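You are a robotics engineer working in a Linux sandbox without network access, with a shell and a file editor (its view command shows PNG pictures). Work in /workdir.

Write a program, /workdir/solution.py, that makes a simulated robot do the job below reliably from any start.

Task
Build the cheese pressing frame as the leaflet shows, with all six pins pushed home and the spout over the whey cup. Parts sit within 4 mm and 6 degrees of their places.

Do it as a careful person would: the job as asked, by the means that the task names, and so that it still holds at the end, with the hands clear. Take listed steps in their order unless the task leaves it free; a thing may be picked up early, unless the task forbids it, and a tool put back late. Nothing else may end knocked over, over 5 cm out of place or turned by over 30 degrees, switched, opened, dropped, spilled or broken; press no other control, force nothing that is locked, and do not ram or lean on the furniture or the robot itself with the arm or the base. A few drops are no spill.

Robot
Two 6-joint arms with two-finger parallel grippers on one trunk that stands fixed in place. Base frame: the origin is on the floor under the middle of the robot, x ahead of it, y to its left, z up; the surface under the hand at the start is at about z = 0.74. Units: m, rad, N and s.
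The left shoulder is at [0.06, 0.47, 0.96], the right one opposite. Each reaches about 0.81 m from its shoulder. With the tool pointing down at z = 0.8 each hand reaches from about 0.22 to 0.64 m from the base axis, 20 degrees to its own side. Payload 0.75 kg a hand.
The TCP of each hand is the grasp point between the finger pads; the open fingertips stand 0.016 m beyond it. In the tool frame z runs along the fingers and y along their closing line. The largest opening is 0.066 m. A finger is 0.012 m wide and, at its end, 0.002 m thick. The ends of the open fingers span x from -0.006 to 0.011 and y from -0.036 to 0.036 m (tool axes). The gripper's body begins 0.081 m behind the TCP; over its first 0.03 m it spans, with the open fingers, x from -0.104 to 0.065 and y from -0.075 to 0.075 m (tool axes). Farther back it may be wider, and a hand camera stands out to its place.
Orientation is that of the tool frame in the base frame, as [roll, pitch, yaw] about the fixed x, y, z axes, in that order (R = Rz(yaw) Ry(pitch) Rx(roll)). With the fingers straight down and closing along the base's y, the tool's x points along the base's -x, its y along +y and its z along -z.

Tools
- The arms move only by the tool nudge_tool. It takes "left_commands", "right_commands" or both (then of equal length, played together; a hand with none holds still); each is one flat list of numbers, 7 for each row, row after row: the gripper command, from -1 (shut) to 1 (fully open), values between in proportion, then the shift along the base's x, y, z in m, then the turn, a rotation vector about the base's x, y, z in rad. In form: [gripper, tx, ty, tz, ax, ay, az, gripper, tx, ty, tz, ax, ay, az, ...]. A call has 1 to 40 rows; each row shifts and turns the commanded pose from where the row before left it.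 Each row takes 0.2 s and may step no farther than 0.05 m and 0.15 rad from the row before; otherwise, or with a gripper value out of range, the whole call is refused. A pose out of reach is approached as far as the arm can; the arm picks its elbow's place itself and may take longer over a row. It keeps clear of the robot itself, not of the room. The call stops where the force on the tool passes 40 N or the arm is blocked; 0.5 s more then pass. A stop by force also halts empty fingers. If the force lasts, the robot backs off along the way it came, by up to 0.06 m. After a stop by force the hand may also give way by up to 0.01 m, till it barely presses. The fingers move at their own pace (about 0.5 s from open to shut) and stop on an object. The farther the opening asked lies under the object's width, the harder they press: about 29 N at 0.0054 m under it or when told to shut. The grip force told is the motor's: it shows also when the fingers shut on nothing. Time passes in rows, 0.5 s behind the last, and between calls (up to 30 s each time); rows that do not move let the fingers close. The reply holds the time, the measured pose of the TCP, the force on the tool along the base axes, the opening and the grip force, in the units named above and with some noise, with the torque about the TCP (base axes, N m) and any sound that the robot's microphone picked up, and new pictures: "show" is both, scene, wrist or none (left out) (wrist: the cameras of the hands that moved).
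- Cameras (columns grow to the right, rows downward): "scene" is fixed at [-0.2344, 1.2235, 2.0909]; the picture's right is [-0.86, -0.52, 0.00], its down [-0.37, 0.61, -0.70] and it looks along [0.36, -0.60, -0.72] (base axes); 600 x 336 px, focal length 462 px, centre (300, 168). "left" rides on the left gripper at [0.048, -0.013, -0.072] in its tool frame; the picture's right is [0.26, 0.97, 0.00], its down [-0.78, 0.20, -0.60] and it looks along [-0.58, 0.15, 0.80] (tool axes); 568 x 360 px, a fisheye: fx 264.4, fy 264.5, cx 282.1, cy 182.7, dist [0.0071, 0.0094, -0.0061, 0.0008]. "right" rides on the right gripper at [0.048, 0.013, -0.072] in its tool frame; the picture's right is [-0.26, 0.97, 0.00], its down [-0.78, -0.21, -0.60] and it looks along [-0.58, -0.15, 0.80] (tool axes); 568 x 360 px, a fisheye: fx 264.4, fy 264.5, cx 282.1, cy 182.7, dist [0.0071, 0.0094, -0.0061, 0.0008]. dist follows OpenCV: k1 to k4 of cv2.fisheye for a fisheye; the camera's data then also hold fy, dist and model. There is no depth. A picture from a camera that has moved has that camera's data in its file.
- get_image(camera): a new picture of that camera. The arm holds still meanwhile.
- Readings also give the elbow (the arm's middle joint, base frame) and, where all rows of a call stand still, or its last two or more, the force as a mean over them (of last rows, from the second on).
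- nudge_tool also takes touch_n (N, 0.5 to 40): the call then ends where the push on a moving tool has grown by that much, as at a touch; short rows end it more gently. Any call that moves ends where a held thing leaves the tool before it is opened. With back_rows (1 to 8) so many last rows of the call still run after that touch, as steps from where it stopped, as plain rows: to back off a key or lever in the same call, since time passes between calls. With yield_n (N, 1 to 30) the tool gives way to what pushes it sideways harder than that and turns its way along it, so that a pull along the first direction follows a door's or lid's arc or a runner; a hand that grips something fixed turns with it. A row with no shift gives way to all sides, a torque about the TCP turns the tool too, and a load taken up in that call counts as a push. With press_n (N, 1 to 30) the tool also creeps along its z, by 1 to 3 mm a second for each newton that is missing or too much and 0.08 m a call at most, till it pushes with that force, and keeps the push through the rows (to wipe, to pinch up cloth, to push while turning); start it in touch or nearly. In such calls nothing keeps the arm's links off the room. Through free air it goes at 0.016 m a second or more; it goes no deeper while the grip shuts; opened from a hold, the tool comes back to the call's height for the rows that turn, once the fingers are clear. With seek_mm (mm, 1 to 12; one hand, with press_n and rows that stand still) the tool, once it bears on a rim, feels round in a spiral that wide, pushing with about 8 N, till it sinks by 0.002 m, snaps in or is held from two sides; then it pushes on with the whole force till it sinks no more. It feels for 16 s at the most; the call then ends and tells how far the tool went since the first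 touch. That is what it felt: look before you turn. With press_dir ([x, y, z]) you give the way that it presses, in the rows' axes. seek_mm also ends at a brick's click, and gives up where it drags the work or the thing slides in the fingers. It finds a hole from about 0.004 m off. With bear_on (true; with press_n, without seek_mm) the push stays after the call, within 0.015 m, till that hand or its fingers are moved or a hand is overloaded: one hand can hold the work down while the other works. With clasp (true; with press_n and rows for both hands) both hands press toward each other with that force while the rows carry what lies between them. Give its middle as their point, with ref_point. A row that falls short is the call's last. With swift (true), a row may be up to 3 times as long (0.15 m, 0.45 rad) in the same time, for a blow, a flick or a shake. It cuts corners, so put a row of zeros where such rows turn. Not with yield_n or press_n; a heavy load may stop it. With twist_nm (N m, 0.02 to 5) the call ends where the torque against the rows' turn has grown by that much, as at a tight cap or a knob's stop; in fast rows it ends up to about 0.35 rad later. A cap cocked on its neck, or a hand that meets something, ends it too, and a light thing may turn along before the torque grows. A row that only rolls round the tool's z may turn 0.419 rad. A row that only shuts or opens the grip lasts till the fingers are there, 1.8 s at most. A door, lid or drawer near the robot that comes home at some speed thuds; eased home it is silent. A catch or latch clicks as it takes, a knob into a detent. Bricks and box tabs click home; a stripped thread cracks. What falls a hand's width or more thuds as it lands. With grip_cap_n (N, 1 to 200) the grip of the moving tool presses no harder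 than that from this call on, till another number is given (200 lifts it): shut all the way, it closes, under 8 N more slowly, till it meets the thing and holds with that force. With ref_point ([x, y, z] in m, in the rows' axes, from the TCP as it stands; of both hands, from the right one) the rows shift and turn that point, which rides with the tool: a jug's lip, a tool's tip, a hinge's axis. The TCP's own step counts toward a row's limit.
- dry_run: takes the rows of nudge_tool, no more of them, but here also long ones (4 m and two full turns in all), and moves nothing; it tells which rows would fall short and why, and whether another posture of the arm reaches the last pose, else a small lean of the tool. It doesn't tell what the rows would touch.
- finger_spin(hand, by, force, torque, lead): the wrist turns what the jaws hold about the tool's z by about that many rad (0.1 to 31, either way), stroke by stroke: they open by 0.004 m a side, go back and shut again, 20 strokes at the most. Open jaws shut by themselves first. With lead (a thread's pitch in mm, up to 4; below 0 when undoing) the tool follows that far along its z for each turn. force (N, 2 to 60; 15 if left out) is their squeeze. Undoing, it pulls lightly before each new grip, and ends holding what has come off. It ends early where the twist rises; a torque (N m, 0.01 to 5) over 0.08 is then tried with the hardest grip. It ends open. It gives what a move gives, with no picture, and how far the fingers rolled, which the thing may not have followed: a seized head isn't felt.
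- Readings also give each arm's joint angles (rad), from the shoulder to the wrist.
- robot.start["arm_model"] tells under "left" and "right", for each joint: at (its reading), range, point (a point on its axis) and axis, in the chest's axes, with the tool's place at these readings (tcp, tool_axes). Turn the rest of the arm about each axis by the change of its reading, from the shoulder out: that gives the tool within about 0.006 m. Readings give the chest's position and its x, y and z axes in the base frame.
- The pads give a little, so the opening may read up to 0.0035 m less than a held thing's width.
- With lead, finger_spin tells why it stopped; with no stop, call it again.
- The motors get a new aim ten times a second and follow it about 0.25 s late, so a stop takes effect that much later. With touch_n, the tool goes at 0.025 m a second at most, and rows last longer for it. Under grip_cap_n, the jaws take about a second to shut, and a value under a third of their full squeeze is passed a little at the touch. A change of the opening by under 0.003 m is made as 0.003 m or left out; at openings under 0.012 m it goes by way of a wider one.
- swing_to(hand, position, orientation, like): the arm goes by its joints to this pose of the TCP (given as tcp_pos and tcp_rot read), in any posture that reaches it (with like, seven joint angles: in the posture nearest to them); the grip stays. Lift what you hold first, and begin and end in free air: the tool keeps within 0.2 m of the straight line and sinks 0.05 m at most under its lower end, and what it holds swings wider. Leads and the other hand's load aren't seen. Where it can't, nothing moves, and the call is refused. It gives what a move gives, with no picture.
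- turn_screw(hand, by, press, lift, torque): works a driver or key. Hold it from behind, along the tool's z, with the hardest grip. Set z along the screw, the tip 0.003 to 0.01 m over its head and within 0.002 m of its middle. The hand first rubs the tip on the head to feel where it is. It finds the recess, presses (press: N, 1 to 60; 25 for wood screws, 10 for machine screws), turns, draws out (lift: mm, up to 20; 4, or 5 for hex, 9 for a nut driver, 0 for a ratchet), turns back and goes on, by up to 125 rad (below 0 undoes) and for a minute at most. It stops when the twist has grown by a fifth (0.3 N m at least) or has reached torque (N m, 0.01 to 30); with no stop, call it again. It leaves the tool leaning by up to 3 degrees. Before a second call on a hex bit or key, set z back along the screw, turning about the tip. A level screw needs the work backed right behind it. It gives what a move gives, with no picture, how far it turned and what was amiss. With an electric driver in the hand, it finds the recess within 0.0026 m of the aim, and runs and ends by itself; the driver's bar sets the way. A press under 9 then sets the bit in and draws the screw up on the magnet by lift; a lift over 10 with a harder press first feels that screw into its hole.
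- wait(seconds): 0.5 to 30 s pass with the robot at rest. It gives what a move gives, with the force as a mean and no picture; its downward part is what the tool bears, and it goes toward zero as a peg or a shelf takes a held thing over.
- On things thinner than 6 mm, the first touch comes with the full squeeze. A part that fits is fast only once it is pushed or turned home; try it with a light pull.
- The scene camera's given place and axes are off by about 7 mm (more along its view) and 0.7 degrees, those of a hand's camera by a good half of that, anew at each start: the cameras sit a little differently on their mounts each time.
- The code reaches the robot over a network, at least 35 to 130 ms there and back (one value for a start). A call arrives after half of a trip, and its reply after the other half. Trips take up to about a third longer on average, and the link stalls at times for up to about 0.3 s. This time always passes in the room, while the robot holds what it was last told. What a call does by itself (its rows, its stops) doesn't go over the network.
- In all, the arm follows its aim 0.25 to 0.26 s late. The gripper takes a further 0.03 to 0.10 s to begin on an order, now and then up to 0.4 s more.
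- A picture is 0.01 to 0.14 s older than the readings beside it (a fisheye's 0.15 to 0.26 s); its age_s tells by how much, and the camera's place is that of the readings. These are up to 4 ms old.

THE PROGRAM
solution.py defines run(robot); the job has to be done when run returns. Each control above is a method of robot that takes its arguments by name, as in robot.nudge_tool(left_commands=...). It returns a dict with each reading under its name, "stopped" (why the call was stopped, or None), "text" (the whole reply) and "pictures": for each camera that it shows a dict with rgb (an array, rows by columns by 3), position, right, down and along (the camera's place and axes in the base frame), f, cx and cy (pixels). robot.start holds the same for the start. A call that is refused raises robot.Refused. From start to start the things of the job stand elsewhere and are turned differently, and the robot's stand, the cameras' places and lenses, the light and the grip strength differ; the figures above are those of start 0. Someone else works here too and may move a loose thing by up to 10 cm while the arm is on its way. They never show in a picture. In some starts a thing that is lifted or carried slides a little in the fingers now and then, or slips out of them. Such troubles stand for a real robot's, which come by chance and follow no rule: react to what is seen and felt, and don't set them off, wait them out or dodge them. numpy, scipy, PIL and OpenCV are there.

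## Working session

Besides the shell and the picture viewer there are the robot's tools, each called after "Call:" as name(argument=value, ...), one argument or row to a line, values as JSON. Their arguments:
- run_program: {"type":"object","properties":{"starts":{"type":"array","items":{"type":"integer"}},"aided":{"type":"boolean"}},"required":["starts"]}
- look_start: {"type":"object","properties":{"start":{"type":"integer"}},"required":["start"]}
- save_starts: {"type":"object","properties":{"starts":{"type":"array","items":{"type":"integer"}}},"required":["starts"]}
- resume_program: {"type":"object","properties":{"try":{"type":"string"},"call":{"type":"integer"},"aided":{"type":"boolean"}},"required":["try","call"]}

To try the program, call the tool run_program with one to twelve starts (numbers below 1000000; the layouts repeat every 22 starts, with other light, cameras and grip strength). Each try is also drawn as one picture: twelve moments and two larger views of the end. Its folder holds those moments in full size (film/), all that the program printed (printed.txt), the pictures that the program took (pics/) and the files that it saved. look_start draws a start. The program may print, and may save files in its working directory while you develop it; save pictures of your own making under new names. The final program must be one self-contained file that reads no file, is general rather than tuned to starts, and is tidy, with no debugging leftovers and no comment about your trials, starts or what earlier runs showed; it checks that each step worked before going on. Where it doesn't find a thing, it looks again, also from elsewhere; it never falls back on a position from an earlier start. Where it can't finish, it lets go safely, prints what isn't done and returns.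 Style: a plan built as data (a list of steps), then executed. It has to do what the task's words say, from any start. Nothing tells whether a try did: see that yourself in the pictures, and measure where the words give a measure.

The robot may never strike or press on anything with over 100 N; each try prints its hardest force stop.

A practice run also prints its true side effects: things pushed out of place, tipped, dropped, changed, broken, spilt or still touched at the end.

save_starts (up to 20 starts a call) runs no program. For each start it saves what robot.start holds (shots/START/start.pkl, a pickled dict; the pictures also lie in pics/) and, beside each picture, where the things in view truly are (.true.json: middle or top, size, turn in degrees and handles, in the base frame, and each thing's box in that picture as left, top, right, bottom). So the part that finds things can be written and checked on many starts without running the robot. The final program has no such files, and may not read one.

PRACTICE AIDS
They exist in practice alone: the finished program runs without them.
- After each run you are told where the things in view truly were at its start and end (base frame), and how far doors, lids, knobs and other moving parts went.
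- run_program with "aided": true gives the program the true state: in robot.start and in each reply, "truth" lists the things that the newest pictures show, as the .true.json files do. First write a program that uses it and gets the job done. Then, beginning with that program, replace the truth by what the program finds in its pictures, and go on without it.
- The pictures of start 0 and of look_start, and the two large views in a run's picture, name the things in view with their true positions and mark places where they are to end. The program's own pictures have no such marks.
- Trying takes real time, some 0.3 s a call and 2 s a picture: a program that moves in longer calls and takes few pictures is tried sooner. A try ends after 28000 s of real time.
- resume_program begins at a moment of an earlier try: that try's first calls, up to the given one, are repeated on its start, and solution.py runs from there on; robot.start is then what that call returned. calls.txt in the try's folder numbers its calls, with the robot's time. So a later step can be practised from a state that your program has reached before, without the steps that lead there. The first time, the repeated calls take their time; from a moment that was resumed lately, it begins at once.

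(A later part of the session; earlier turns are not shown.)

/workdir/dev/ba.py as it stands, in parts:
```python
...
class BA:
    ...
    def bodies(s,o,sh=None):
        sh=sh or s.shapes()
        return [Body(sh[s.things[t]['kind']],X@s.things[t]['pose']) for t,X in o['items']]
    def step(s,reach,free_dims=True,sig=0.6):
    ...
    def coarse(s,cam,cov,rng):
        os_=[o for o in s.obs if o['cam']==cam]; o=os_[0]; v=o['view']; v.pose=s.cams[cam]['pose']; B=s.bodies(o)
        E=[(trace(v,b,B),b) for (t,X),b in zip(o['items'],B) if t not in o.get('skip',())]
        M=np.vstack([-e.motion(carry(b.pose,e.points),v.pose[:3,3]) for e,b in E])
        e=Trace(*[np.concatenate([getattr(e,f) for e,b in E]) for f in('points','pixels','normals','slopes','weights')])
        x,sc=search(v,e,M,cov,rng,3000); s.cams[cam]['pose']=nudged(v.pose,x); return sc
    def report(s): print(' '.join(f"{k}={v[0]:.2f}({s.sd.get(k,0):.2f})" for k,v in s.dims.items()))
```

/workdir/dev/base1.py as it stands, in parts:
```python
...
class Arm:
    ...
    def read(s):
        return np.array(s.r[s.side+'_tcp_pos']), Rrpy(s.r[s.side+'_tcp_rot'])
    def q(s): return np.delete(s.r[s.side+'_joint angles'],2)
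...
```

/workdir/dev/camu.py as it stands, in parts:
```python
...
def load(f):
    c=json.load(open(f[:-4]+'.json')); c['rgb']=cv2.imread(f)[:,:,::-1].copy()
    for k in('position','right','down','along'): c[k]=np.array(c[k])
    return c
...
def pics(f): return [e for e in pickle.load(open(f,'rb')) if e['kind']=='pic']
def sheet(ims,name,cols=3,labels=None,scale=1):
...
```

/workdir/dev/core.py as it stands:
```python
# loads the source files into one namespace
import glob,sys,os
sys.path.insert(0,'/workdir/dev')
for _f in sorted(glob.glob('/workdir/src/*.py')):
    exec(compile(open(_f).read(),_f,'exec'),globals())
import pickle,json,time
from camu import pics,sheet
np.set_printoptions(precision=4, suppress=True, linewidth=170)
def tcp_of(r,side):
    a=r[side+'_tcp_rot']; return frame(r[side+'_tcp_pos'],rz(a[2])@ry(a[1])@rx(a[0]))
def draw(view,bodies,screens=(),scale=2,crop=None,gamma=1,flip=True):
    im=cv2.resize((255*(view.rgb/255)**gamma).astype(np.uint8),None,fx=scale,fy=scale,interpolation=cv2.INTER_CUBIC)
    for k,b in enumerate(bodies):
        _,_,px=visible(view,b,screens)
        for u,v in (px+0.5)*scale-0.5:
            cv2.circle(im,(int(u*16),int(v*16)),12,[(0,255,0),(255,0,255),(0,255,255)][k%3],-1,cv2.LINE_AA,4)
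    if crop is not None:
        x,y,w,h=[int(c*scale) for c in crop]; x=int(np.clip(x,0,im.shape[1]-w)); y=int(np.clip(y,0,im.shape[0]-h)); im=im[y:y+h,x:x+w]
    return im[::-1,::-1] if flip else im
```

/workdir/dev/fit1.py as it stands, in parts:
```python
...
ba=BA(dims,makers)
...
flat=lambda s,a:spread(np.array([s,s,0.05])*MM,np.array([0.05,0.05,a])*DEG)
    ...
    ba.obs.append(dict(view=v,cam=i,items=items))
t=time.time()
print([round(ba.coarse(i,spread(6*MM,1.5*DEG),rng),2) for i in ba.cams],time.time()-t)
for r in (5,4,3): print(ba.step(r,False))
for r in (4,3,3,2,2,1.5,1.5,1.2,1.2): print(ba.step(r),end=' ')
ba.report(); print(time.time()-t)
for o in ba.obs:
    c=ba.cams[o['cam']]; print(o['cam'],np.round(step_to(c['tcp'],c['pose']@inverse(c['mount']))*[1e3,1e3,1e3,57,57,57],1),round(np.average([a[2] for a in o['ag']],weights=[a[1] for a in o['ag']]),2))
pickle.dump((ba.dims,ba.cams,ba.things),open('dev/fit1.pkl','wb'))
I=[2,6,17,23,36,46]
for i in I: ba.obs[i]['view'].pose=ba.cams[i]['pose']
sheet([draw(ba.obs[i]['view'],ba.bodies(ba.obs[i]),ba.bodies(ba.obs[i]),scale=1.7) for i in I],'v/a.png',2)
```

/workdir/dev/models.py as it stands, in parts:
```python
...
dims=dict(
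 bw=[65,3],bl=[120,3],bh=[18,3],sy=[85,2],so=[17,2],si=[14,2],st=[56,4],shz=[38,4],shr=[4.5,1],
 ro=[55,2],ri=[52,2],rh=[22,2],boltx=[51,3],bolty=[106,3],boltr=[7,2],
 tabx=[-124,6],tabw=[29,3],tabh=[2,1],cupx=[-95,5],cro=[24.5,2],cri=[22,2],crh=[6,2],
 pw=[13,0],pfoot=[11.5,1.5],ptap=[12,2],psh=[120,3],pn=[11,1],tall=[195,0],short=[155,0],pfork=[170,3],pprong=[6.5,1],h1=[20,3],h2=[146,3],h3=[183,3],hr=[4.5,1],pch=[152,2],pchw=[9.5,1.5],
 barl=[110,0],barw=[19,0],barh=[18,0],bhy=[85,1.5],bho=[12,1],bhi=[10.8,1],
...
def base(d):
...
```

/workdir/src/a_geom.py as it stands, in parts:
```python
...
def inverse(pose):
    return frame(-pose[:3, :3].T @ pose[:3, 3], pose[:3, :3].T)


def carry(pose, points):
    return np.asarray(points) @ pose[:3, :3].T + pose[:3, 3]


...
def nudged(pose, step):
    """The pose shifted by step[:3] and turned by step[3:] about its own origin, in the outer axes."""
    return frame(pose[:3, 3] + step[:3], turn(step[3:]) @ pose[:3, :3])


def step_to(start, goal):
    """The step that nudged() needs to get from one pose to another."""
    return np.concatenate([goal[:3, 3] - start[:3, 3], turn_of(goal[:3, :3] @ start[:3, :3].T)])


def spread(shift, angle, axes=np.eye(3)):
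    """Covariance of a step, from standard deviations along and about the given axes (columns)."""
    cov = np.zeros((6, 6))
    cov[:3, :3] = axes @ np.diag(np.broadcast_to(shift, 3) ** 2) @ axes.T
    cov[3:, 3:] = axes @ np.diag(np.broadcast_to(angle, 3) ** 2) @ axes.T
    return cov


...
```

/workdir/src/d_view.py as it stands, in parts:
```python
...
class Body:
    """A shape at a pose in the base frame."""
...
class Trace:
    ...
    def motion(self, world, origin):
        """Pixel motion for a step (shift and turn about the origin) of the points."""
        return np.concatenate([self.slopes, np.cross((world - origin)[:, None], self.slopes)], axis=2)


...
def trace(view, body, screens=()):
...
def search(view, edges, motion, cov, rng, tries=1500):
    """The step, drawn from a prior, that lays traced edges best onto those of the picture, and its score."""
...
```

View /workdir/v/a.png

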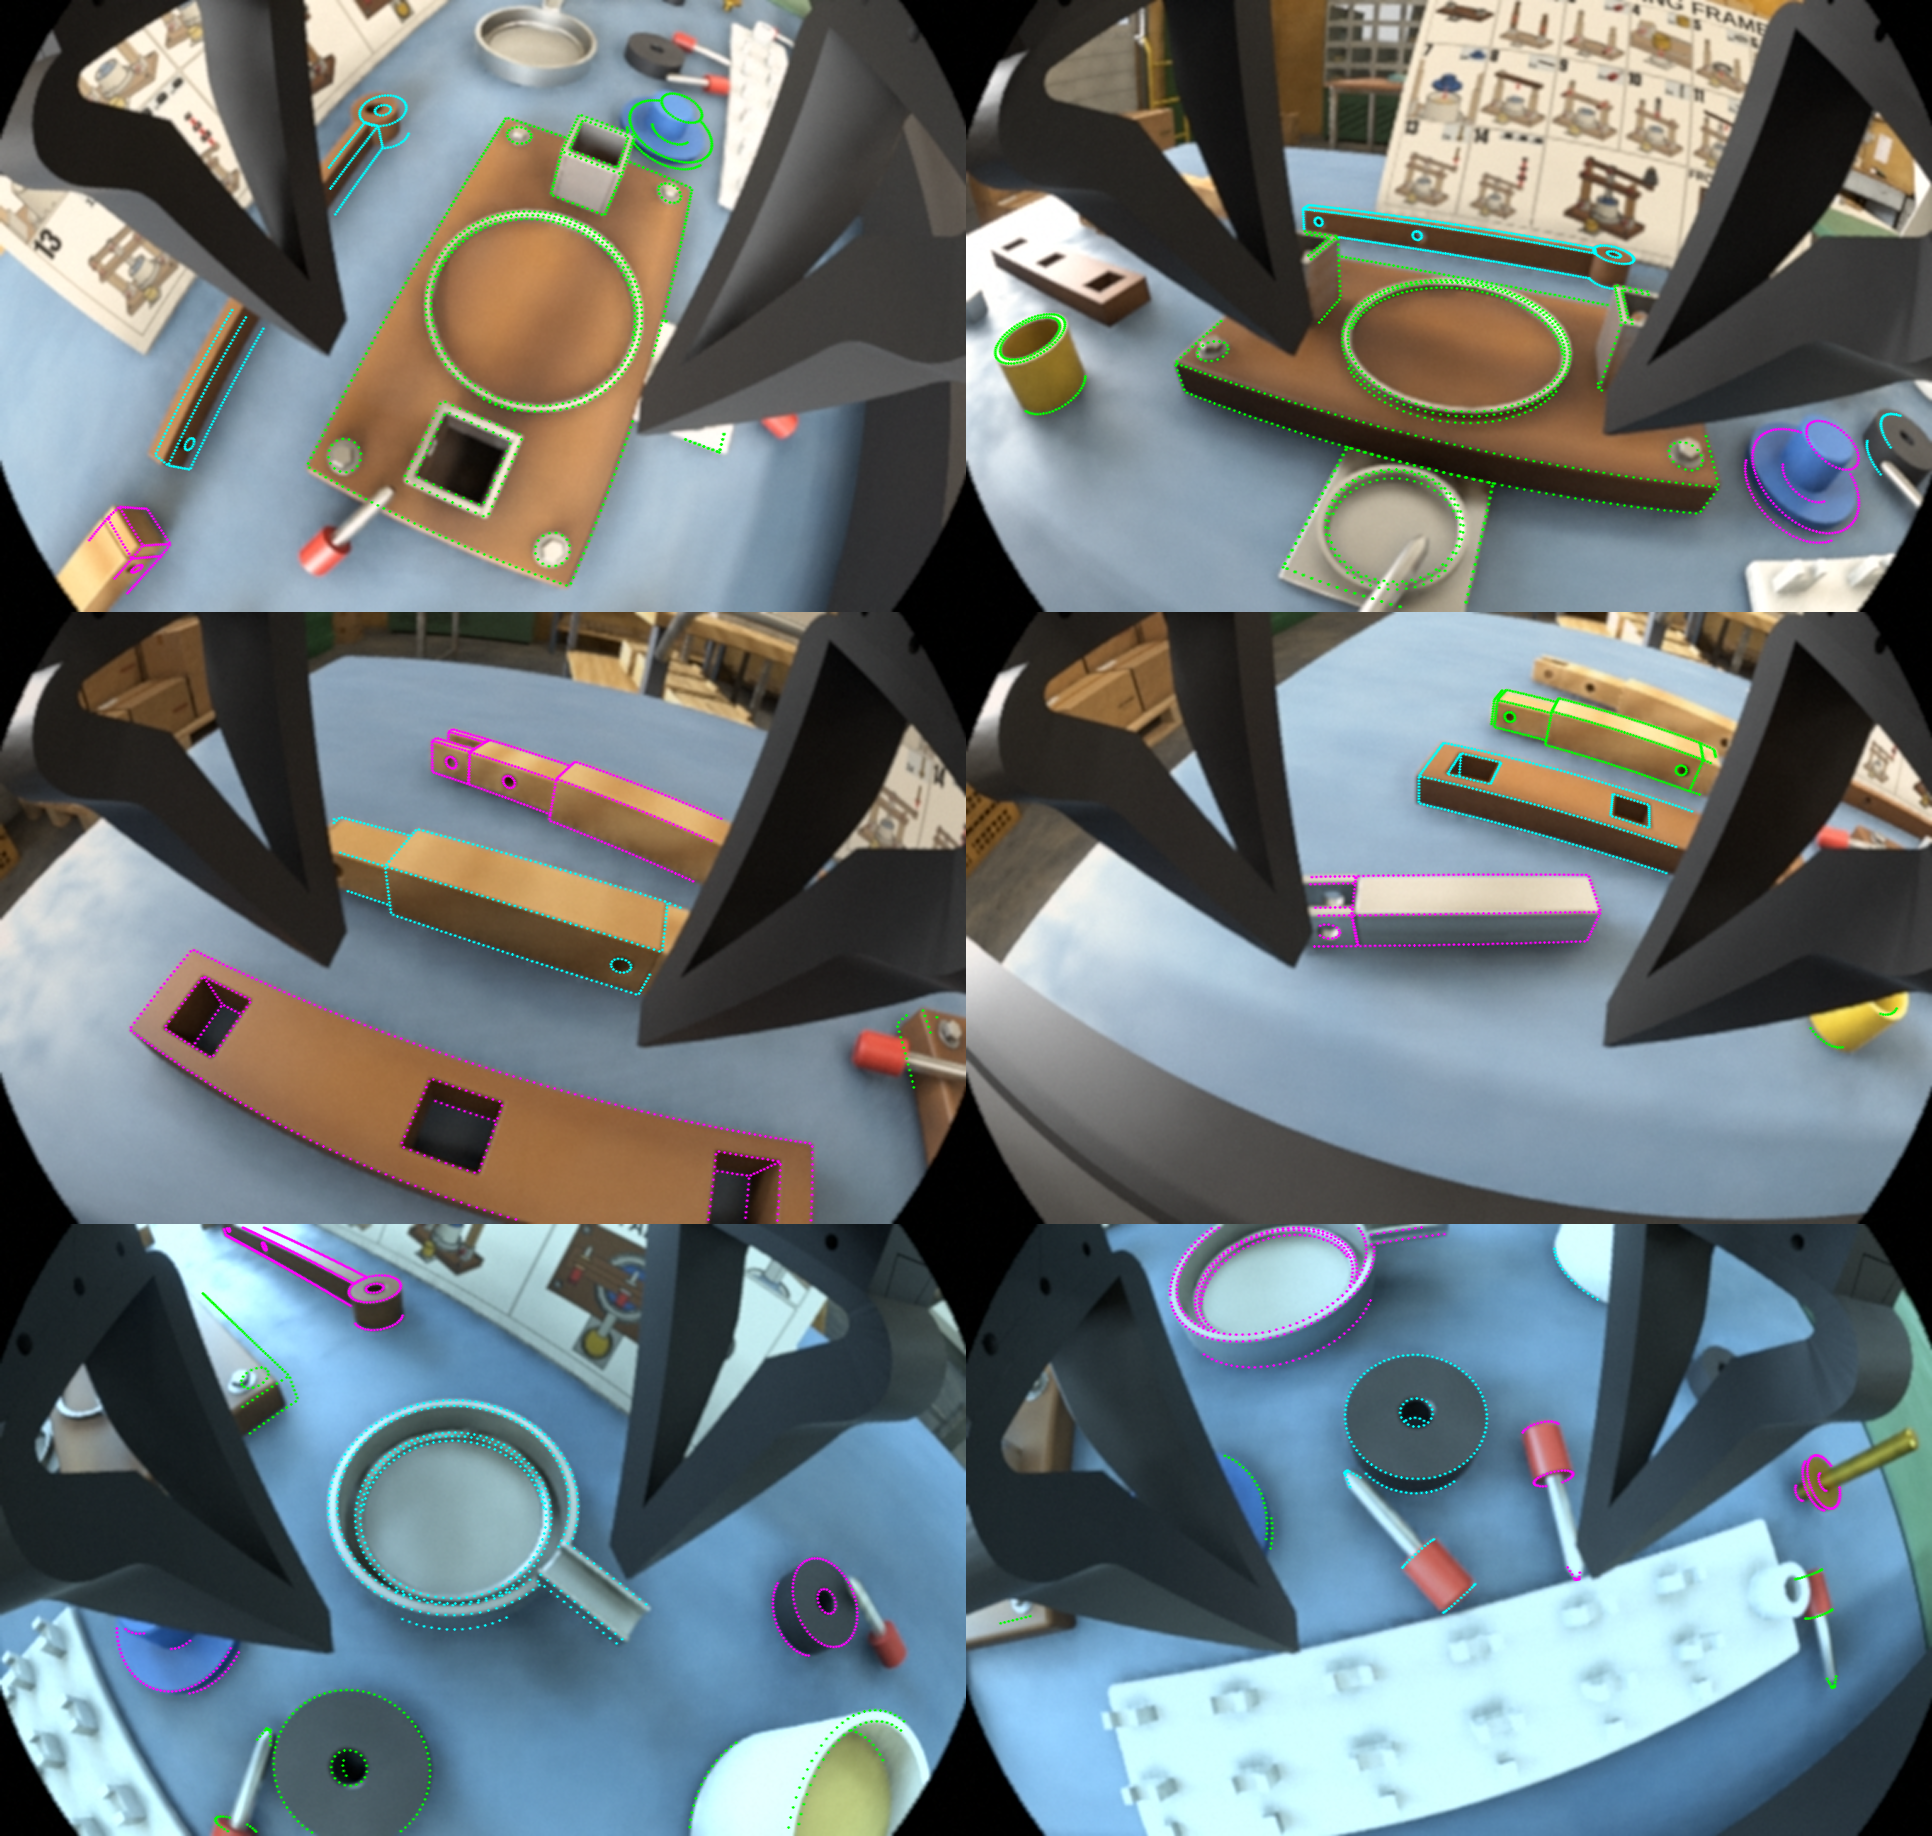

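```bash
cd /workdir/dev; python - <<'E'
s=open('fit1.py').read()
a=s.index("t=time.time()")
s=s[:a]+'''t=time.time()
old=pickle.load(open('dev/fit1.pkl','rb'))
for k in dims:
    if k not in('tabx','tabh','cupx','cro','cri','crh','tabw'): dims[k][0]=old[0][k][0]; ba.d0[k]=dims[k][0]
dims['plf'][0]=96.2; dims['levh'][0]=21.1; dims['tapl'][0]=6.2; dims['sr'][0]=3.4; dims['tabx'][0]=-128;dims['cupx'][0]=-97
for n in ('cup',): ba.things[n]['pose']=old[2][n]['pose']
for o in ba.obs: o['skip']=('base',)
print(np.round([ba.coarse(i,spread(5*MM,1.5*DEG),rng) for i in ba.cams],2))
for r in (4,3,2,1.5): print(ba.step(r,False))
X=[]
for i in (0,2,4,6,9,25,34,43):
    o=ba.obs[i]; v=o['view']; v.pose=ba.cams[i]['pose']; b=Body(base({k:x[0] for k,x in dims.items()}),ba.things['base']['pose']); e=trace(v,b)
    x,sc=search(v,e,e.motion(carry(b.pose,e.points),b.pose[:3,3]),flat(8,2),rng); print(i,x,sc); X.append(x)
ba.things['base']['pose']=nudged(ba.things['base']['pose'],np.median(X,0))
for o in ba.obs: o['skip']=()
for i,c in ba.cams.items(): c['pose']=c['prior'].copy()
print(np.round([ba.coarse(i,spread(5*MM,1.5*DEG),rng) for i in ba.cams],2))
for r in (4,3): print(ba.step(r,False))
for r in (4,3,3,2,2,1.5,1.5,1.2,1.2): print(round(ba.step(r),2),end=' ')
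ba.report(); print(time.time()-t)
for o in ba.obs:
    c=ba.cams[o['cam']]; print(o['cam'],np.round(step_to(c['tcp'],c['pose']@inverse(c['mount']))*[1e3,1e3,1e3,57,57,57],1),round(np.average([a[2] for a in o['ag']],weights=[a[1] for a in o['ag']]),2),end='\\n' if o['cam']%2 else '   ')
for n,tt in ba.things.items(): print(n,np.round(step_to(tt['prior'],tt['pose'])*[1e3,1e3,1e3,57,57,57],1))
pickle.dump((ba.dims,ba.cams,ba.things),open('dev/fit2.pkl','wb'))
I=[2,6,9,31,36,46]
for i in I: ba.obs[i]['view'].pose=ba.cams[i]['pose']
sheet([draw(ba.obs[i]['view'],B:=ba.bodies(ba.obs[i]),B,scale=1.7) for i in I],'v/a.png',2)
'''
open('fit2.py','w').write(s)
E
python fit2.py
```

```text
left [-5.5608  1.6477  6.6558  0.1019  0.1102 -0.5215]
right [-0.976  -2.1988  0.782  -0.2899 -0.021   0.4028]
[0.66 0.57 0.7  0.7  0.76 0.64 0.54 0.67 0.67 0.73 0.74 0.68 0.73 0.7  0.7  0.71 0.7  0.8  0.71 0.6  0.56 0.78 0.58 0.58 0.58 0.82 0.82 0.7  0.67 0.52 0.61 0.62 0.64
 0.72 0.63 0.61 0.62 0.62 0.65 0.63 0.61 0.65 0.61 0.61 0.53 0.62 0.61 0.56 0.62]
0.6865645366944969
0.4793147142276373
0.3662061805846166
0.3103074725664953
0 [-0.0075  0.0027  0.0001  0.001   0.0005 -0.0176] 0.6179132184466457
2 [-0.0081  0.0007  0.      0.0001 -0.0006 -0.0161] 0.729799610485847
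4 [-0.0089 -0.0005  0.0001  0.0004 -0.0002 -0.0201] 0.6256488434277128
6 [-0.007   0.0023 -0.      0.      0.0002 -0.0176] 0.47675443267524104
9 [-0.0076  0.0008 -0.     -0.0007  0.0004 -0.0157] 0.5749361306515297
25 [-0.008   0.0026  0.      0.0002 -0.0006 -0.0168] 0.6120848556354234
34 [-0.0077  0.0029  0.     -0.0006  0.0005 -0.0195] 0.46599174960450346
43 [-0.0084  0.0024 -0.      0.0009 -0.0002 -0.0184] 0.5456711043401423
[0.6  0.62 0.63 0.58 0.64 0.5  0.54 0.62 0.57 0.65 0.62 0.63 0.65 0.68 0.73 0.74 0.72 0.74 0.75 0.68 0.6  0.78 0.65 0.6  0.62 0.71 0.74 0.55 0.53 0.5  0.48 0.56 0.62
 0.65 0.63 0.62 0.65 0.68 0.64 0.58 0.62 0.69 0.56 0.61 0.56 0.6  0.68 0.6  0.59]
0.7561826737009846
0.5615883131526688
0.67 0.52 0.51 0.4 0.38 0.33 0.32 0.29 0.28 bw=64.34(0.02) bl=119.34(0.04) bh=19.02(0.05) sy=85.23(0.03) so=16.52(0.01) si=13.30(0.02) st=55.19(0.05) shz=39.33(0.11) shr=2.69(0.07) ro=54.25(0.02) ri=51.55(0.02) rh=24.32(0.05) boltx=50.12(0.03) bolty=105.27(0.05) boltr=7.83(0.02) tabx=-127.70(0.06) tabw=30.10(0.03) tabh=1.13(0.08) cupx=-97.26(0.07) cro=24.06(0.06) cri=22.98(0.06) crh=6.84(0.12) pw=13.00(0.00) pfoot=12.48(0.04) ptap=10.76(0.06) psh=115.06(0.06) pn=10.63(0.02) tall=195.00(0.00) short=155.00(0.00) pfork=168.95(0.11) pprong=6.02(0.08) h1=21.90(0.10) h2=142.60(0.13) h3=181.19(0.23) hr=3.68(0.05) pch=152.65(0.12) pchw=10.04(0.22) barl=110.00(0.00) barw=19.00(0.00) barh=18.00(0.00) bhy=85.44(0.04) bho=11.61(0.02) bhi=10.50(0.02) plw=10.00(0.00) pll=119.00(0.00) plf=93.31(0.10) plp=6.04(0.05) plh=104.22(0.23) plr=4.47(0.15) lev0=14.34(0.16) levt=5.39(0.02) levh=20.61(0.04) leye=15.99(0.04) lbore=5.32(0.09) lh2=85.00(0.21) lhr=3.80(0.08) lhz=11.05(0.12) kr=8.00(0.00) kl=21.50(0.07) sr=2.87(0.02) tapl=6.00(2.00) tapr=0.37(0.15) dr=50.08(0.03) dri=46.47(0.03) dh=19.50(0.06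) dfl=4.35(0.09) diro=41.22(0.04) diri=41.18(0.04) dirh=8.10(0.08) spw=7.55(0.08) spz0=26.53(0.16) spz1=26.05(0.22) spl=86.17(0.35) spx0=46.97(2.00) spd=3.67(0.14) mr=38.00(0.00) mri=34.21(0.04) mh=60.00(0.00) mch=41.90(0.10) fr=33.50(0.00) fh=7.36(0.06) fkr=15.73(0.03) gr=5.23(0.04) gcr=15.00(0.00) gc0=15.30(0.19) gc1=18.93(0.16) gsr=5.01(0.18) wb=6.17(0.04) cr=21.77(0.03) cin=18.41(0.04) ch=31.63(0.08)
40.099339962005615
0 [-0.3  3.8  0.2 -0.4  2.1 -2.1] 0.84   1 [-0.1  3.4  1.7 -1.2  2.6 -2.1] 0.82
2 [-0.4  4.5  0.3 -0.8  2.5 -1.9] 0.84   3 [ 0.7  4.3  0.5 -0.9  1.9 -2. ] 0.79
4 [ 1.7  4.1  1.5 -1.1  0.6 -1.4] 0.82   5 [ 1.3  6.6 -1.2  0.5  0.9 -1.1] 0.79
6 [ 1.4  8.  -2.6  1.5  1.6 -1. ] 0.75   7 [ 0.8  4.1 -1.5  0.2  2.3 -2.4] 0.81
8 [ 0.   3.8  0.  -0.6  2.  -1.8] 0.76   9 [-0.3  3.6  0.4 -0.6  1.9 -1.4] 0.82
10 [ 0.4  7.4 -1.7  0.8  1.5 -0.9] 0.82   11 [ 0.2  2.5  2.8 -2.2  2.4 -1.7] 0.84
12 [-0.4  4.6  0.7 -0.8  1.8 -1.5] 0.82   13 [ 0.8  0.9  3.3 -3.   1.  -1.8] 0.84
14 [-0.6  3.7  0.4 -0.6  1.3 -1.2] 0.84   15 [-0.6  1.9  1.4 -1.4  1.7 -1.5] 0.85
16 [ 0.4  0.2  3.1 -2.7  1.1 -1.1] 0.86   17 [-0.6  3.8  0.6 -0.6  1.2 -1.1] 0.83
18 [-1.5  2.1  1.4 -1.3  1.7 -1.2] 0.84   19 [-0.4 -0.2  3.2 -2.4  1.1 -0.8] 0.82
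20 [-1.6  4.9  0.5  0.2  1.3 -0.7] 0.77   21 [-2.1  2.1  2.2 -0.9  1.8 -0.8] 0.87
22 [-0.8 -1.2  3.5 -2.3  1.  -0.5] 0.8   23 [-2.4  2.3  2.2 -0.7  1.5 -0.6] 0.8
24 [-3.   2.   2.7 -1.   1.9 -0.6] 0.8   25 [-0.1  3.9 -0.4 -0.7  1.7 -1.9] 0.86
26 [ 0.6  3.2  4.6 -1.6  2.  -2.5] 0.84   27 [-0.8  5.7 -1.6  0.2 -2.4 -1.1] 0.75
28 [-0.6  3.3 -0.8 -0.  -1.8 -1.1] 0.77   29 [-3.7  6.7  1.6  1.5 -1.1 -0.1] 0.75
30 [-4.4  7.9 -0.5  1.7 -1.4  0. ] 0.75   31 [-0.9  5.2 -1.9  0.5 -2.  -0.9] 0.75
32 [-3.5  7.2 -0.2  1.4 -1.5  0. ] 0.76   33 [-0.9  5.  -1.3  0.3 -2.2 -0.8] 0.83
34 [-0.4  2.2 -4.1 -1.1 -2.  -1. ] 0.8   35 [-0.8  5.1  0.6  0.6 -1.6 -0.2] 0.77
36 [-0.3  3.5 -1.4 -0.3 -2.6 -0.6] 0.8   37 [ 0.5 -0.2 -2.9 -1.4 -1.8 -0.7] 0.82
38 [ 1.   2.   2.1 -0.1 -1.7 -0.3] 0.79   39 [ 1.4  1.5 -0.2 -0.8 -2.  -0.3] 0.78
40 [ 0.5 -1.8 -1.3 -1.4 -1.5 -0.4] 0.78   41 [ 1.4  0.2  4.  -0.2 -1.5 -0.5] 0.78
42 [ 1.3  0.2  2.2 -1.3 -1.9 -0.3] 0.79   43 [-0.7  2.2 -4.1 -0.6 -2.  -1. ] 0.78
44 [-2.9  6.   0.3  1.3 -1.2 -0.1] 0.71   45 [-0.8  4.2 -2.   0.3 -2.3 -0.5] 0.78
46 [-0.7  1.1 -3.6 -0.9 -2.  -0.7] 0.82   47 [-2.5  6.1  1.   1.2 -1.  -0.1] 0.78
48 [-0.1  3.9 -0.7 -0.  -2.  -0.4] 0.79   base [-8.1  2.1  0.1 -0.   0.2 -1. ]
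tall [ 0.6  0.8 -0.1 -0.1 -0.2 -0. ]
short [-0.3  1.9 -0.   0.  -0.1 -0.5]
plunger [-0.8  2.1 -0.   0.   0.   0. ]
bar [ 0.3  1.5 -0.1  0.2 -0.  -0. ]
lever [-0.2 -0.4  0.1  0.  -0.  -0.1]
dish [ 0.1 -0.5  0.1  0.  -0.   1.6]
mould [ 0.6 -0.8  0.1 -0.  -0.1  0. ]
follower [-0.1 -0.8  0.  -0.  -0.  -0. ]
peg [ 0.3 -0.9  0.  -0.   0.  -0. ]
large [-0.  -0.5 -0.2 -0.   0.  -0. ]
middling [-0.3 -0.9 -0.1 -0.  -0.  -0. ]
small [-0.  -0.3 -0.  -0.  -0.  -0. ]
cup [-1.3 -3.6  0.1  0.   0.  -0. ]
pin1 [ 0.   0.1  0.6  0.7 -1.5  0.2]
pin2 [-0.3 -0.3  0.6 -0.2  1.2 -1.3]
pin3 [-1.3 -0.1  0.4 -1.3 -8.9 -1.4]
```

View /workdir/v/a.png

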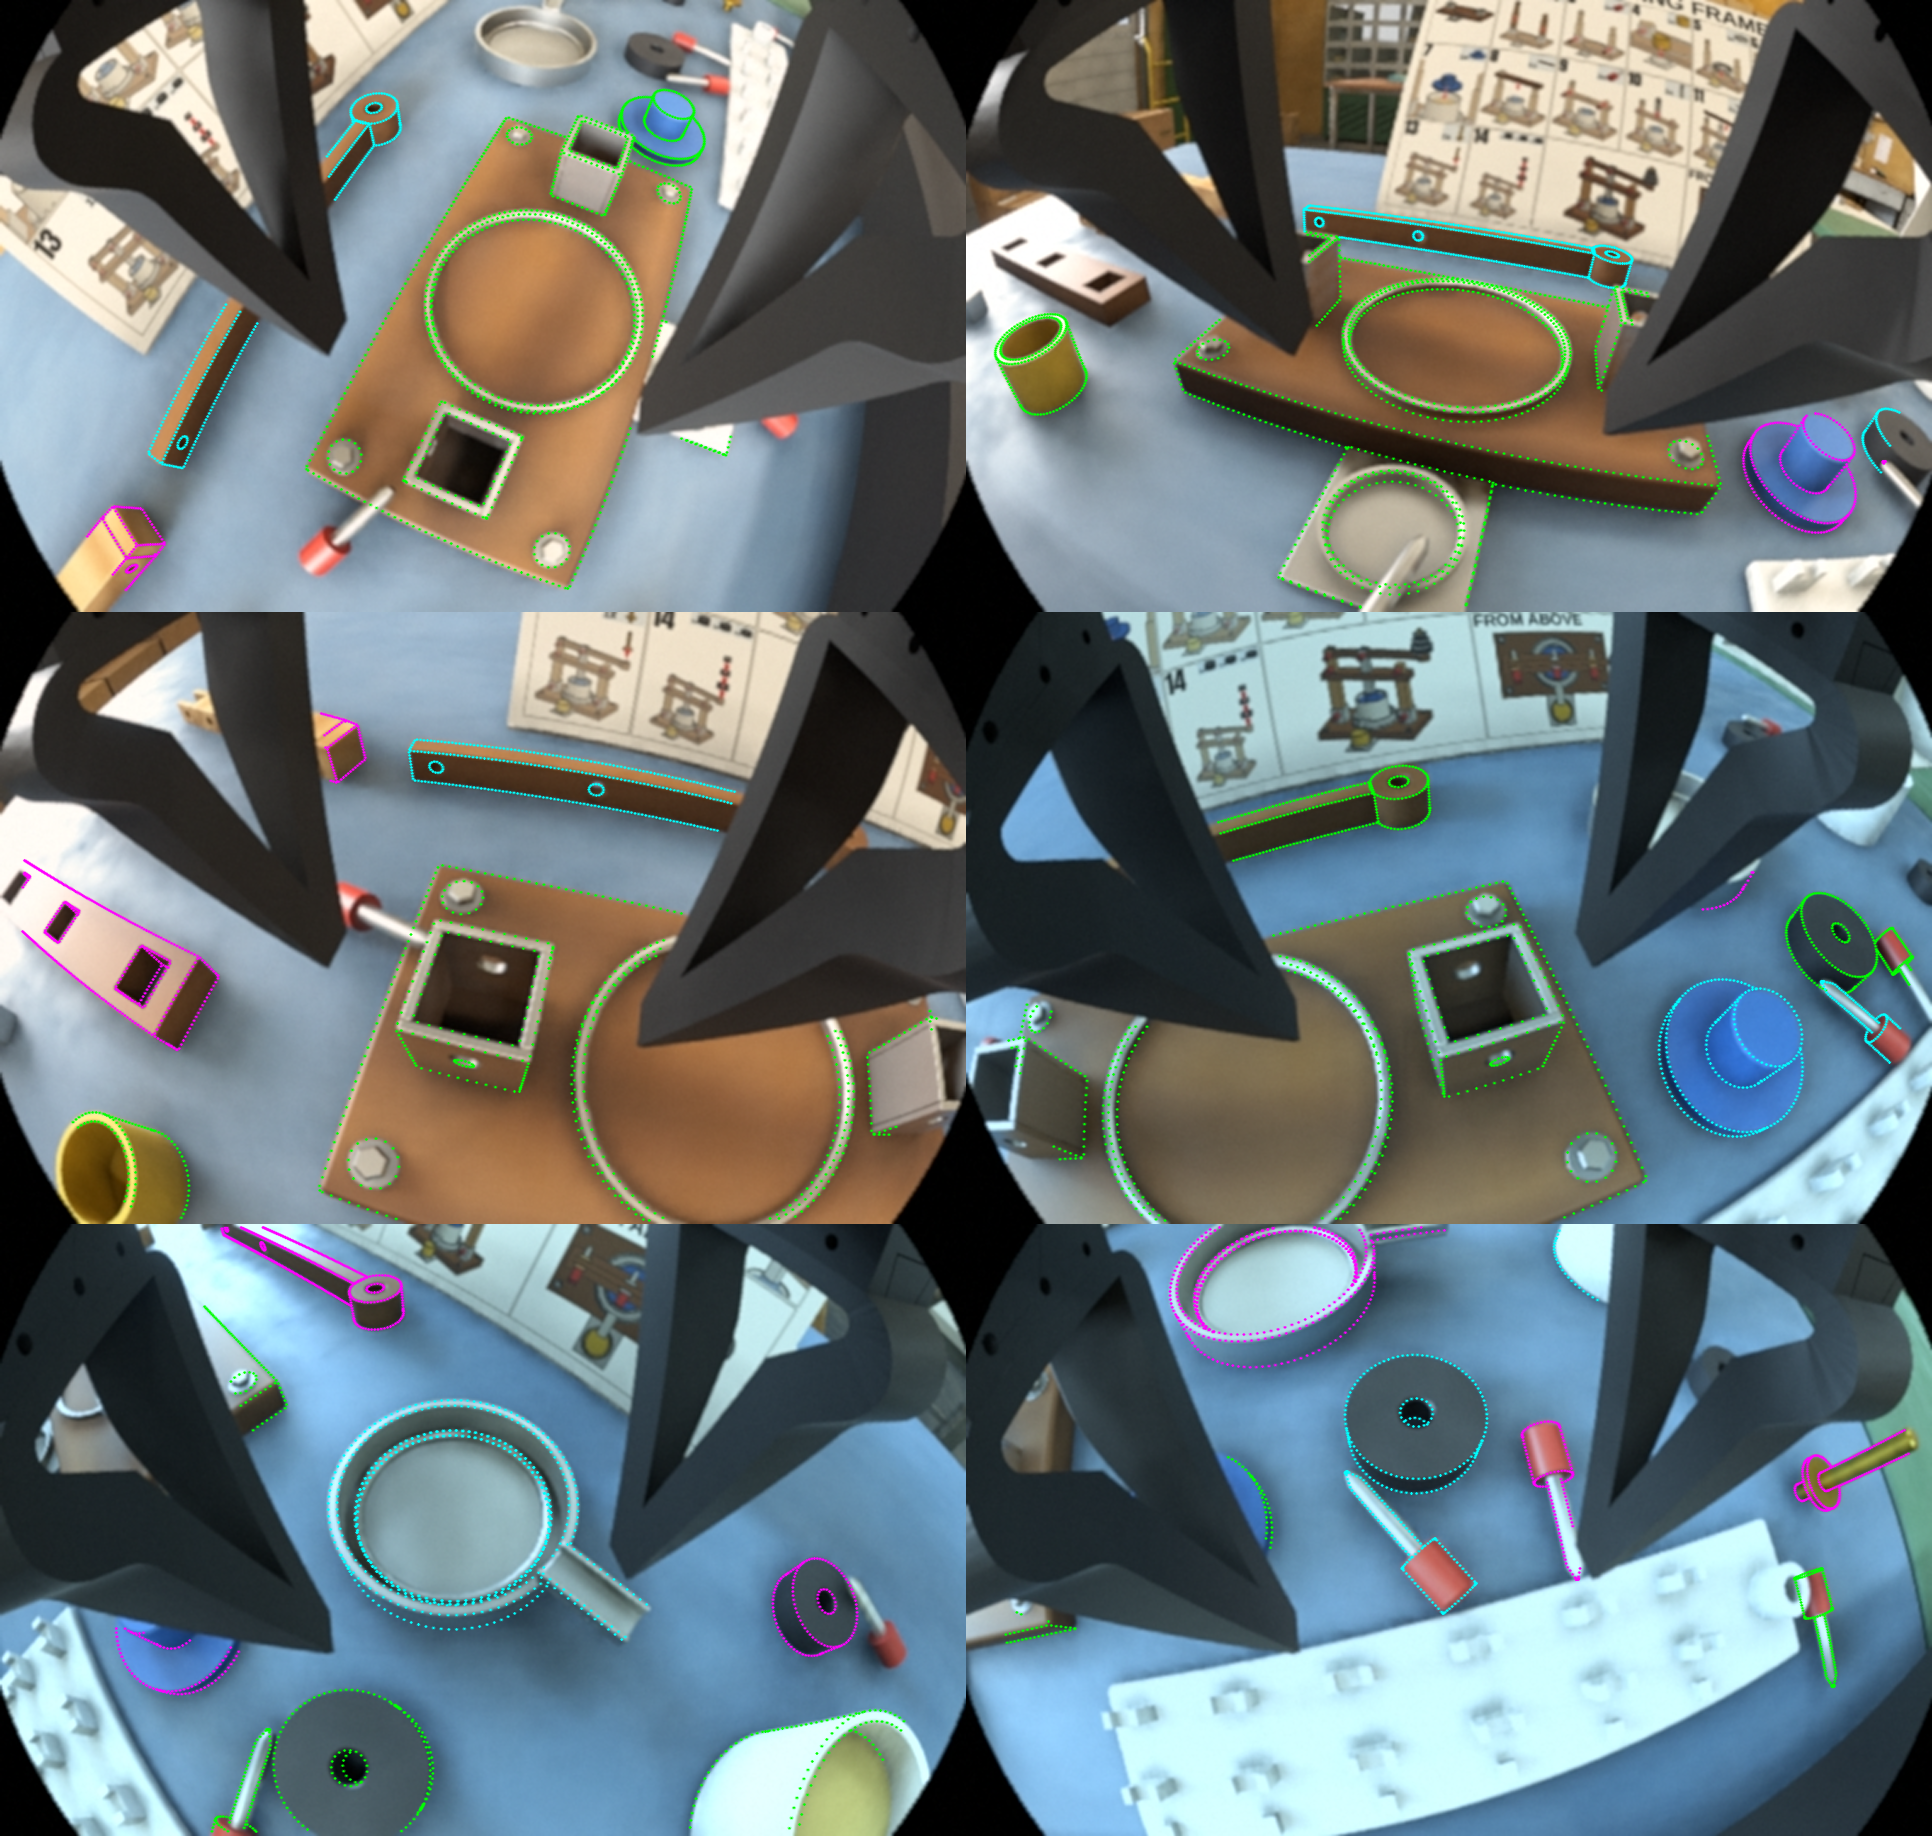

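```bash
cd /workdir
cd dev; cat > t.py <<'E'
from models import *
os.chdir('/workdir')
P=pics('runs/005_start17/log.pkl')
_,cams,things=pickle.load(open('dev/fit2.pkl','rb'))
def chain(side,q):
    s=1 if side=='right' else -1
    p=np.array([0.06,-0.47*s,0.96]); R=np.eye(3); O=[];A=[]
    O.append(p);A.append(s*R[:,2]); R=R@rz(s*q[0]); O.append(p);A.append(R[:,1]); R=R@ry(q[1]); p=p+R@[0.06,0,0.3]
    O.append(p);A.append(R[:,1]); R=R@ry(q[2]); p=p+R@[0,0,0.3]; O.append(p);A.append(s*R[:,2]); R=R@rz(s*q[3]);O.append(p);A.append(R[:,1]);R=R@ry(q[4]);O.append(p);A.append(s*R[:,2]);R=R@rz(s*q[5])
    t=p+R[:,2]*0.1997; O=np.array(O);A=np.array(A)
    return t,R,O,A,np.vstack([np.cross(A,t-O).T,A.T])
def grav(side,q):
    t,R,O,A,J=chain(side,q)
    ms=[(1,0.8,O[1]+(O[2]-O[1])*0.7),(2,0.85,O[2]+(O[3]-O[2])*0.55),(4,0.9,O[3]+R[:,2]*0.085),(5,0.15,O[3]+R@[-0.05,0,0.09])]
    tau=np.zeros(6)
    for k,m,c in ms:
        for j in range(6):
            if j<=k or (k==2 and j==2): tau[j]+=A[j]@np.cross(c-O[j],[0,0,-9.81*m])
    return tau
for side in SIDES:
    I=[i for i in cams if P[i]['side']==side]; Y=[];JJ=[];TT=[];QQ=[]
    for i in I:
        c=cams[i]; q=np.delete(P[i]['r'][side+'_joint angles'],2); y=step_to(c['tcp'],c['pose']@inverse(c['mount'])); J=chain(side,q)[4]
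        Y.append(y);JJ.append(J);TT.append(grav(side,q));QQ.append(q)
        if i%3==0: print(i,np.round(q,2),np.round(TT[-1],2),np.round(np.linalg.solve(J,y)*1e3,1))
    W=np.array([1e3]*3+[57*3]*3)
    for name,feat in(('off',lambda J,t,q:J),('off+tool',lambda J,t,q:np.hstack([J,np.kron(np.eye(2),chain(side,q)[1])])),('off+sag',lambda J,t,q:np.hstack([J,J[:,1:]*t[1:]])),('off+sag+tool',lambda J,t,q:np.hstack([J,J[:,1:]*t[1:],np.kron(np.eye(2),chain(side,q)[1])])),('off+sag+sign+tool',lambda J,t,q:np.hstack([J,J[:,1:]*t[1:],J[:,3:]*np.tanh(t[3:]/0.03),np.kron(np.eye(2),chain(side,q)[1])]))):
        F=np.vstack([feat(J,t,q)*W[:,None] for J,t,q in zip(JJ,TT,QQ)]); y=np.concatenate([y*W for y in Y])
        x=np.linalg.solve(F.T@F+np.eye(F.shape[1])*1e3,F.T@y); r=(y-F@x).reshape(-1,6)
        print(side,name,np.round(r.std(0)/[1,1,1,3,3,3],2),np.round(x*1e3,1))
E
python t.py
```

```text
0 [1.1  0.59 1.17 0.   1.4  1.09] [ 0.    9.64  4.4   0.06  0.02 -0.  ] [-16.8  -5.6   9.3  35.7   6.8 -60.9]
3 [ 0.7   0.64  1.23  0.02  1.33 -1.4 ] [ 0.    9.71  4.25 -0.08 -0.03  0.  ] [-19.9   3.5  -7.3  32.3  20.6 -63.9]
6 [ 1.3   0.54  1.6  -0.54  0.94  1.6 ] [ 0.    8.85  3.88  0.36 -0.01  0.  ] [-16.4  -7.7  14.7  33.    2.1 -57.7]
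9 [0.83 0.56 1.54 0.   1.05 0.83] [ 0.    8.95  3.88  0.05  0.04 -0.  ] [-18.2  -0.9   0.1  35.8  14.7 -61.3]
12 [ 0.72  0.51  1.63  0.03  1.04 -0.52] [ 0.    8.58  3.8  -0.05  0.03  0.  ] [-20.6  -1.1   0.1  33.9  18.2 -64.5]
15 [ 0.26  0.61  1.44 -0.11  1.24 -0.74] [ 0.    9.24  3.89  0.03 -0.08  0.  ] [-14.5   6.6 -17.2  27.2  27.5 -57. ]
18 [ 0.24  0.35  1.9  -0.12  1.04 -0.74] [ 0.    7.24  3.41  0.03 -0.08  0.  ] [-17.5   2.9 -10.4  29.4  24.6 -59.9]
21 [ 0.35  0.14  2.23 -0.11  0.92 -0.62] [ 0.    5.48  3.03  0.02 -0.08  0.  ] [-18.7  -0.2  -8.8  27.8  29.  -56.1]
24 [ 0.19 -0.08  2.54 -0.22  0.88 -0.69] [ 0.    3.57  2.7   0.06 -0.13  0.  ] [-25.2  -2.4  -9.9  28.2  32.2 -64.8]
left off [1.04 1.08 1.13 0.22 0.15 0.14] [-17.3  -0.4  -2.4  32.4  17.1 -59.6]
left off+tool [0.72 1.01 0.9  0.17 0.14 0.12] [-16.3   3.9  -2.7  30.9  12.2 -29.    0.9   0.6  -2.1   2.7   2.3  29. ]
left off+sag [0.8  1.06 1.08 0.22 0.18 0.18] [-17.4   0.3  -6.2  32.1  17.6 -59.9  -0.1   1.   18.7   8.    0.8]
left off+sag+tool [0.72 1.   0.82 0.17 0.11 0.12] [-16.5  13.1 -11.5  31.2   9.3 -29.   -0.9   2.7  -5.   -2.1   0.1   0.9   0.6  -2.8   2.3   2.4  29. ]
left off+sag+sign+tool [0.72 0.98 0.82 0.17 0.11 0.12] [-16.4  13.1 -11.2  31.2   9.3 -29.   -0.9   2.7  -0.8   0.5   0.   -0.8  -0.6   1.    0.9   0.6  -2.8   2.3   2.4  29. ]
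27 [ 0.83  0.95  0.65  0.02  1.56 -1.25] [ 0.   11.2   4.47 -0.08  0.    0.  ] [ 17.4 -17.4  38.2 -28.2 -51.4  37.1]
30 [ 1.35  0.89  0.96 -0.46  1.23  1.48] [ 0.   10.92  4.37  0.42  0.02 -0.  ] [ 16.    5.   -1.3 -23.6 -26.1  36.6]
33 [ 0.87  0.7   1.27  0.01  1.17 -0.36] [ 0.    9.95  4.17 -0.03  0.07  0.  ] [ 17.5  -7.4  18.1 -27.7 -40.6  42.4]
36 [ 0.61  0.56  1.53 -0.06  1.21 -0.41] [ 0.    8.89  3.79  0.02 -0.08  0.  ] [ 18.1 -12.8  25.7 -27.5 -44.   45.7]
39 [ 0.25  0.27  1.88 -0.12  1.12 -0.74] [ 0.    7.01  3.67  0.03 -0.07  0.  ] [ 13.6 -12.   17.9 -23.1 -33.5  34.8]
42 [ 0.13 -0.29  2.49 -0.13  1.06 -0.84] [ 0.    2.87  3.56  0.04 -0.06  0.  ] [ 24.  -21.9   9.8 -27.2 -12.8  47.2]
45 [ 0.9   0.44  1.75 -0.01  1.13 -0.14] [ 0.    7.95  3.57  0.   -0.08  0.  ] [ 19.7  -5.9  14.4 -25.4 -37.2  44.7]
48 [ 0.76  0.23  2.12 -0.04  0.96 -0.26] [ 0.    6.15  3.09  0.01 -0.08  0.  ] [ 21.8  -5.6   9.  -24.  -27.   46.4]
right off [0.65 0.96 1.68 0.18 0.18 0.07] [ 15.7  -4.8  10.7 -23.2 -30.9  38.3]
right off+tool [0.82 1.1  1.28 0.19 0.18 0.07] [ 14.2  -0.9   9.9 -22.5 -33.3  18.3   0.7   0.6  -1.5   1.3  -1.6  18.3]
right off+sag [0.69 1.   1.03 0.21 0.3  0.07] [ 15.6 -17.8  21.3 -23.1 -31.   38.1   1.4  -2.6   1.6  -2.9  -0.2]
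right off+sag+tool [0.58 1.06 0.91 0.2  0.27 0.07] [ 14.  -12.3  20.7 -22.7 -34.1  18.3   1.1  -2.5  -3.7  -7.7  -0.4   0.6   0.7  -1.2   1.2  -0.1  18.3]
right off+sag+sign+tool [0.56 1.06 0.91 0.2  0.27 0.06] [ 14.1 -12.5  20.2 -22.2 -33.9  18.2   1.2  -2.3  -6.5  -0.2  -0.2   0.5  -1.7  -8.1   0.6   0.6  -1.2   1.8  -0.2  18.2]
```

```bash
cd /workdir
cd dev; cat > t.py <<'E'
from core import *
os.chdir('/workdir')
for st in range(20):
    T={}
    for f in glob.glob(f'shots/{st}/pics/*.true.json'):
        for t in json.load(open(f))['things']: T[(t['name'],tuple(t['centre']))]=t
    s=''
    for n in ('tall','short','guide','forked','press','spouted','baby','blue','weight peg'):
        t=[t for t in T.values() if t['name'].startswith(n)]
        if t: t=t[0]; s+=f"{n[:2]} {t['centre'][0]*100:.0f},{t['centre'][1]*100:.0f}"+(f"/{t['yaw']:.0f}" if n in('tall','short','guide','forked','press','spouted') else '')+' '
    far=max(np.hypot(t['centre'][0]-.06,abs(t['centre'][1])-.47) for t in T.values() if 'pin' in t['name'])
    print(st,s,f'pinfar {far:.2f}',[t['tilt'] for t in T.values() if 'pin' in t['name']])
E
python t.py
```

```text
0 ta 64,47/73 sh 54,53/86 gu 44,45/-80 fo 34,55/-122 pr 61,18/-105 sp 58,-12/-11 ba 63,-34 bl 46,-1 we 40,-35  pinfar 0.52 [15, 0, 169, 0, 0, 0]
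1 ta 70,39/70 sh 56,42/92 gu 50,42/-95 fo 44,38/-98 pr 63,16/146 sp 65,-18/2 ba 78,-27 bl 43,16 we 35,-42  pinfar 0.59 [0, 0, 0, 0, 0, 0]
2 ta 61,47/91 sh 56,53/90 gu 50,48/-84 fo 39,46/-96 pr 59,21/-95 sp 57,-7/-10 ba 61,-22 bl 39,-33 we 46,-0  pinfar 0.55 [60, 11, 111, 0, 24, 33]
3 ta 70,38/92 sh 61,32/127 gu 47,35/-98 fo 39,44/-72 pr 61,9/69 sp 61,-13/-6 ba 68,-32 bl 45,-6 we 41,-40  pinfar 0.55 [99, 0, 11, 0, 0, 0]
4 ta 62,38/78 sh 50,32/69 gu 42,35/-90 fo 30,36/-121 pr 60,6/127 sp 58,-21/6 ba 59,-48 bl 46,-17 we 68,-36  pinfar 0.54 [0, 0, 0, 11, 0, 0]
5 ta 63,54/102 sh 55,56/106 gu 42,44/-84 fo 37,62/-91 pr 51,21/-86 sp 55,-2/-25 ba 62,-25 bl 42,1 we 24,-20  pinfar 0.50 [0, 0, 0, 11, 0, 0]
6 ta 61,46/96 sh 56,43/90 gu 47,37/-108 fo 36,50/-92 pr 63,11/92 sp 58,-14/178 ba 75,-25 bl 31,5 we 47,-16  pinfar 0.58 [0, 12, 23, 0, 30, 0]
7 ta 62,46/76 sh 43,48/113 gu 24,38/-91 fo 34,40/-73 pr 52,20/-87 sp 52,-6/-7 ba 68,-20 bl 40,-1 we 48,-22  pinfar 0.48 [0, 0, 0, 0, 0, 114]
8 ta 60,41/79 sh 44,49/69 gu 33,33/-88 fo 24,39/-100 pr 53,9/81 sp 55,-13/-78 ba 30,-43 bl 40,-8 we 27,-28  pinfar 0.55 [0, 20, 10, 0, 79, 0]
9 ta 61,48/91 sh 50,42/55 gu 40,63/101 fo 31,62/-109 pr 26,25/-82 sp 55,10/152 ba 64,-19 bl 41,4 we 38,-31  pinfar 0.52 [0, 0, 124, 0, 34, 0]
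10 ta 66,34/75 sh 57,36/88 gu 42,32/-93 fo 35,48/-87 pr 55,9/-85 sp 52,-18/0 ba 33,-45 bl 25,14 we 51,-30  pinfar 0.54 [0, 0, 146, 0, 0, 0]
11 ta 58,37/78 sh 52,37/90 gu 45,37/-88 fo 32,30/-127 pr 56,12/-67 sp 56,-20/6 ba 68,-28 bl 38,-14 we 45,-45  pinfar 0.53 [0, 0, 0, 12, 0, 0]
12 ta 59,48/76 sh 52,48/94 gu 45,51/97 fo 34,57/-128 pr 53,24/-89 sp 53,-8/-4 ba 52,-24 bl 40,-5 we 39,-36  pinfar 0.54 [163, 1, 0, 0, 11, 152]
13 ta 60,30/87 sh 53,29/72 gu 39,32/115 fo 28,32/-88 pr 55,6/-67 sp 54,-32/88 ba 59,-48 bl 26,-13 we 37,-31  pinfar 0.63 [0, 0, 0, 0, 0, 0]
14 ta 65,48/97 sh 54,48/111 gu 45,41/-85 fo 31,42/-58 pr 53,21/92 sp 51,-5/6 ba 53,-28 bl 36,-2 we 45,-29  pinfar 0.65 [87, 34, 0, 0, 4, 0]
15 ta 64,49/96 sh 56,51/87 gu 51,42/-90 fo 42,53/-99 pr 61,24/100 sp 61,-6/-151 ba 66,-20 bl 42,-1 we 56,-34  pinfar 0.55 [0, 11, 0, 0, 11, 0]
16 ta 62,54/80 sh 51,42/66 gu 66,29/92 fo 29,57/-109 pr 59,20/-85 sp 57,-3/0 ba 68,-29 bl 29,15 we 46,-21  pinfar 0.60 [0, 0, 34, 0, 0, 11]
17 ta 55,34/73 sh 46,38/84 gu 37,36/-94 fo 28,44/-72 pr 52,8/-88 sp 46,-20/3 ba 45,-37 bl 34,-13 we 30,-43  pinfar 0.51 [24, 14, 0, 21, 11, 0]
18 ta 63,47/59 sh 53,48/87 gu 41,46/-89 fo 33,48/-79 pr 57,16/-75 sp 55,-9/-4 ba 55,-34 bl 42,-3 we 25,-8  pinfar 0.61 [0, 0, 12, 0, 0, 0]
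19 ta 61,52/61 sh 51,48/90 gu 44,60/75 fo 33,53/-106 pr 58,23/99 sp 58,-0/14 ba 55,-24 bl 43,-3 we 26,-32  pinfar 0.47 [0, 0, 0, 0, 79, 11]
```

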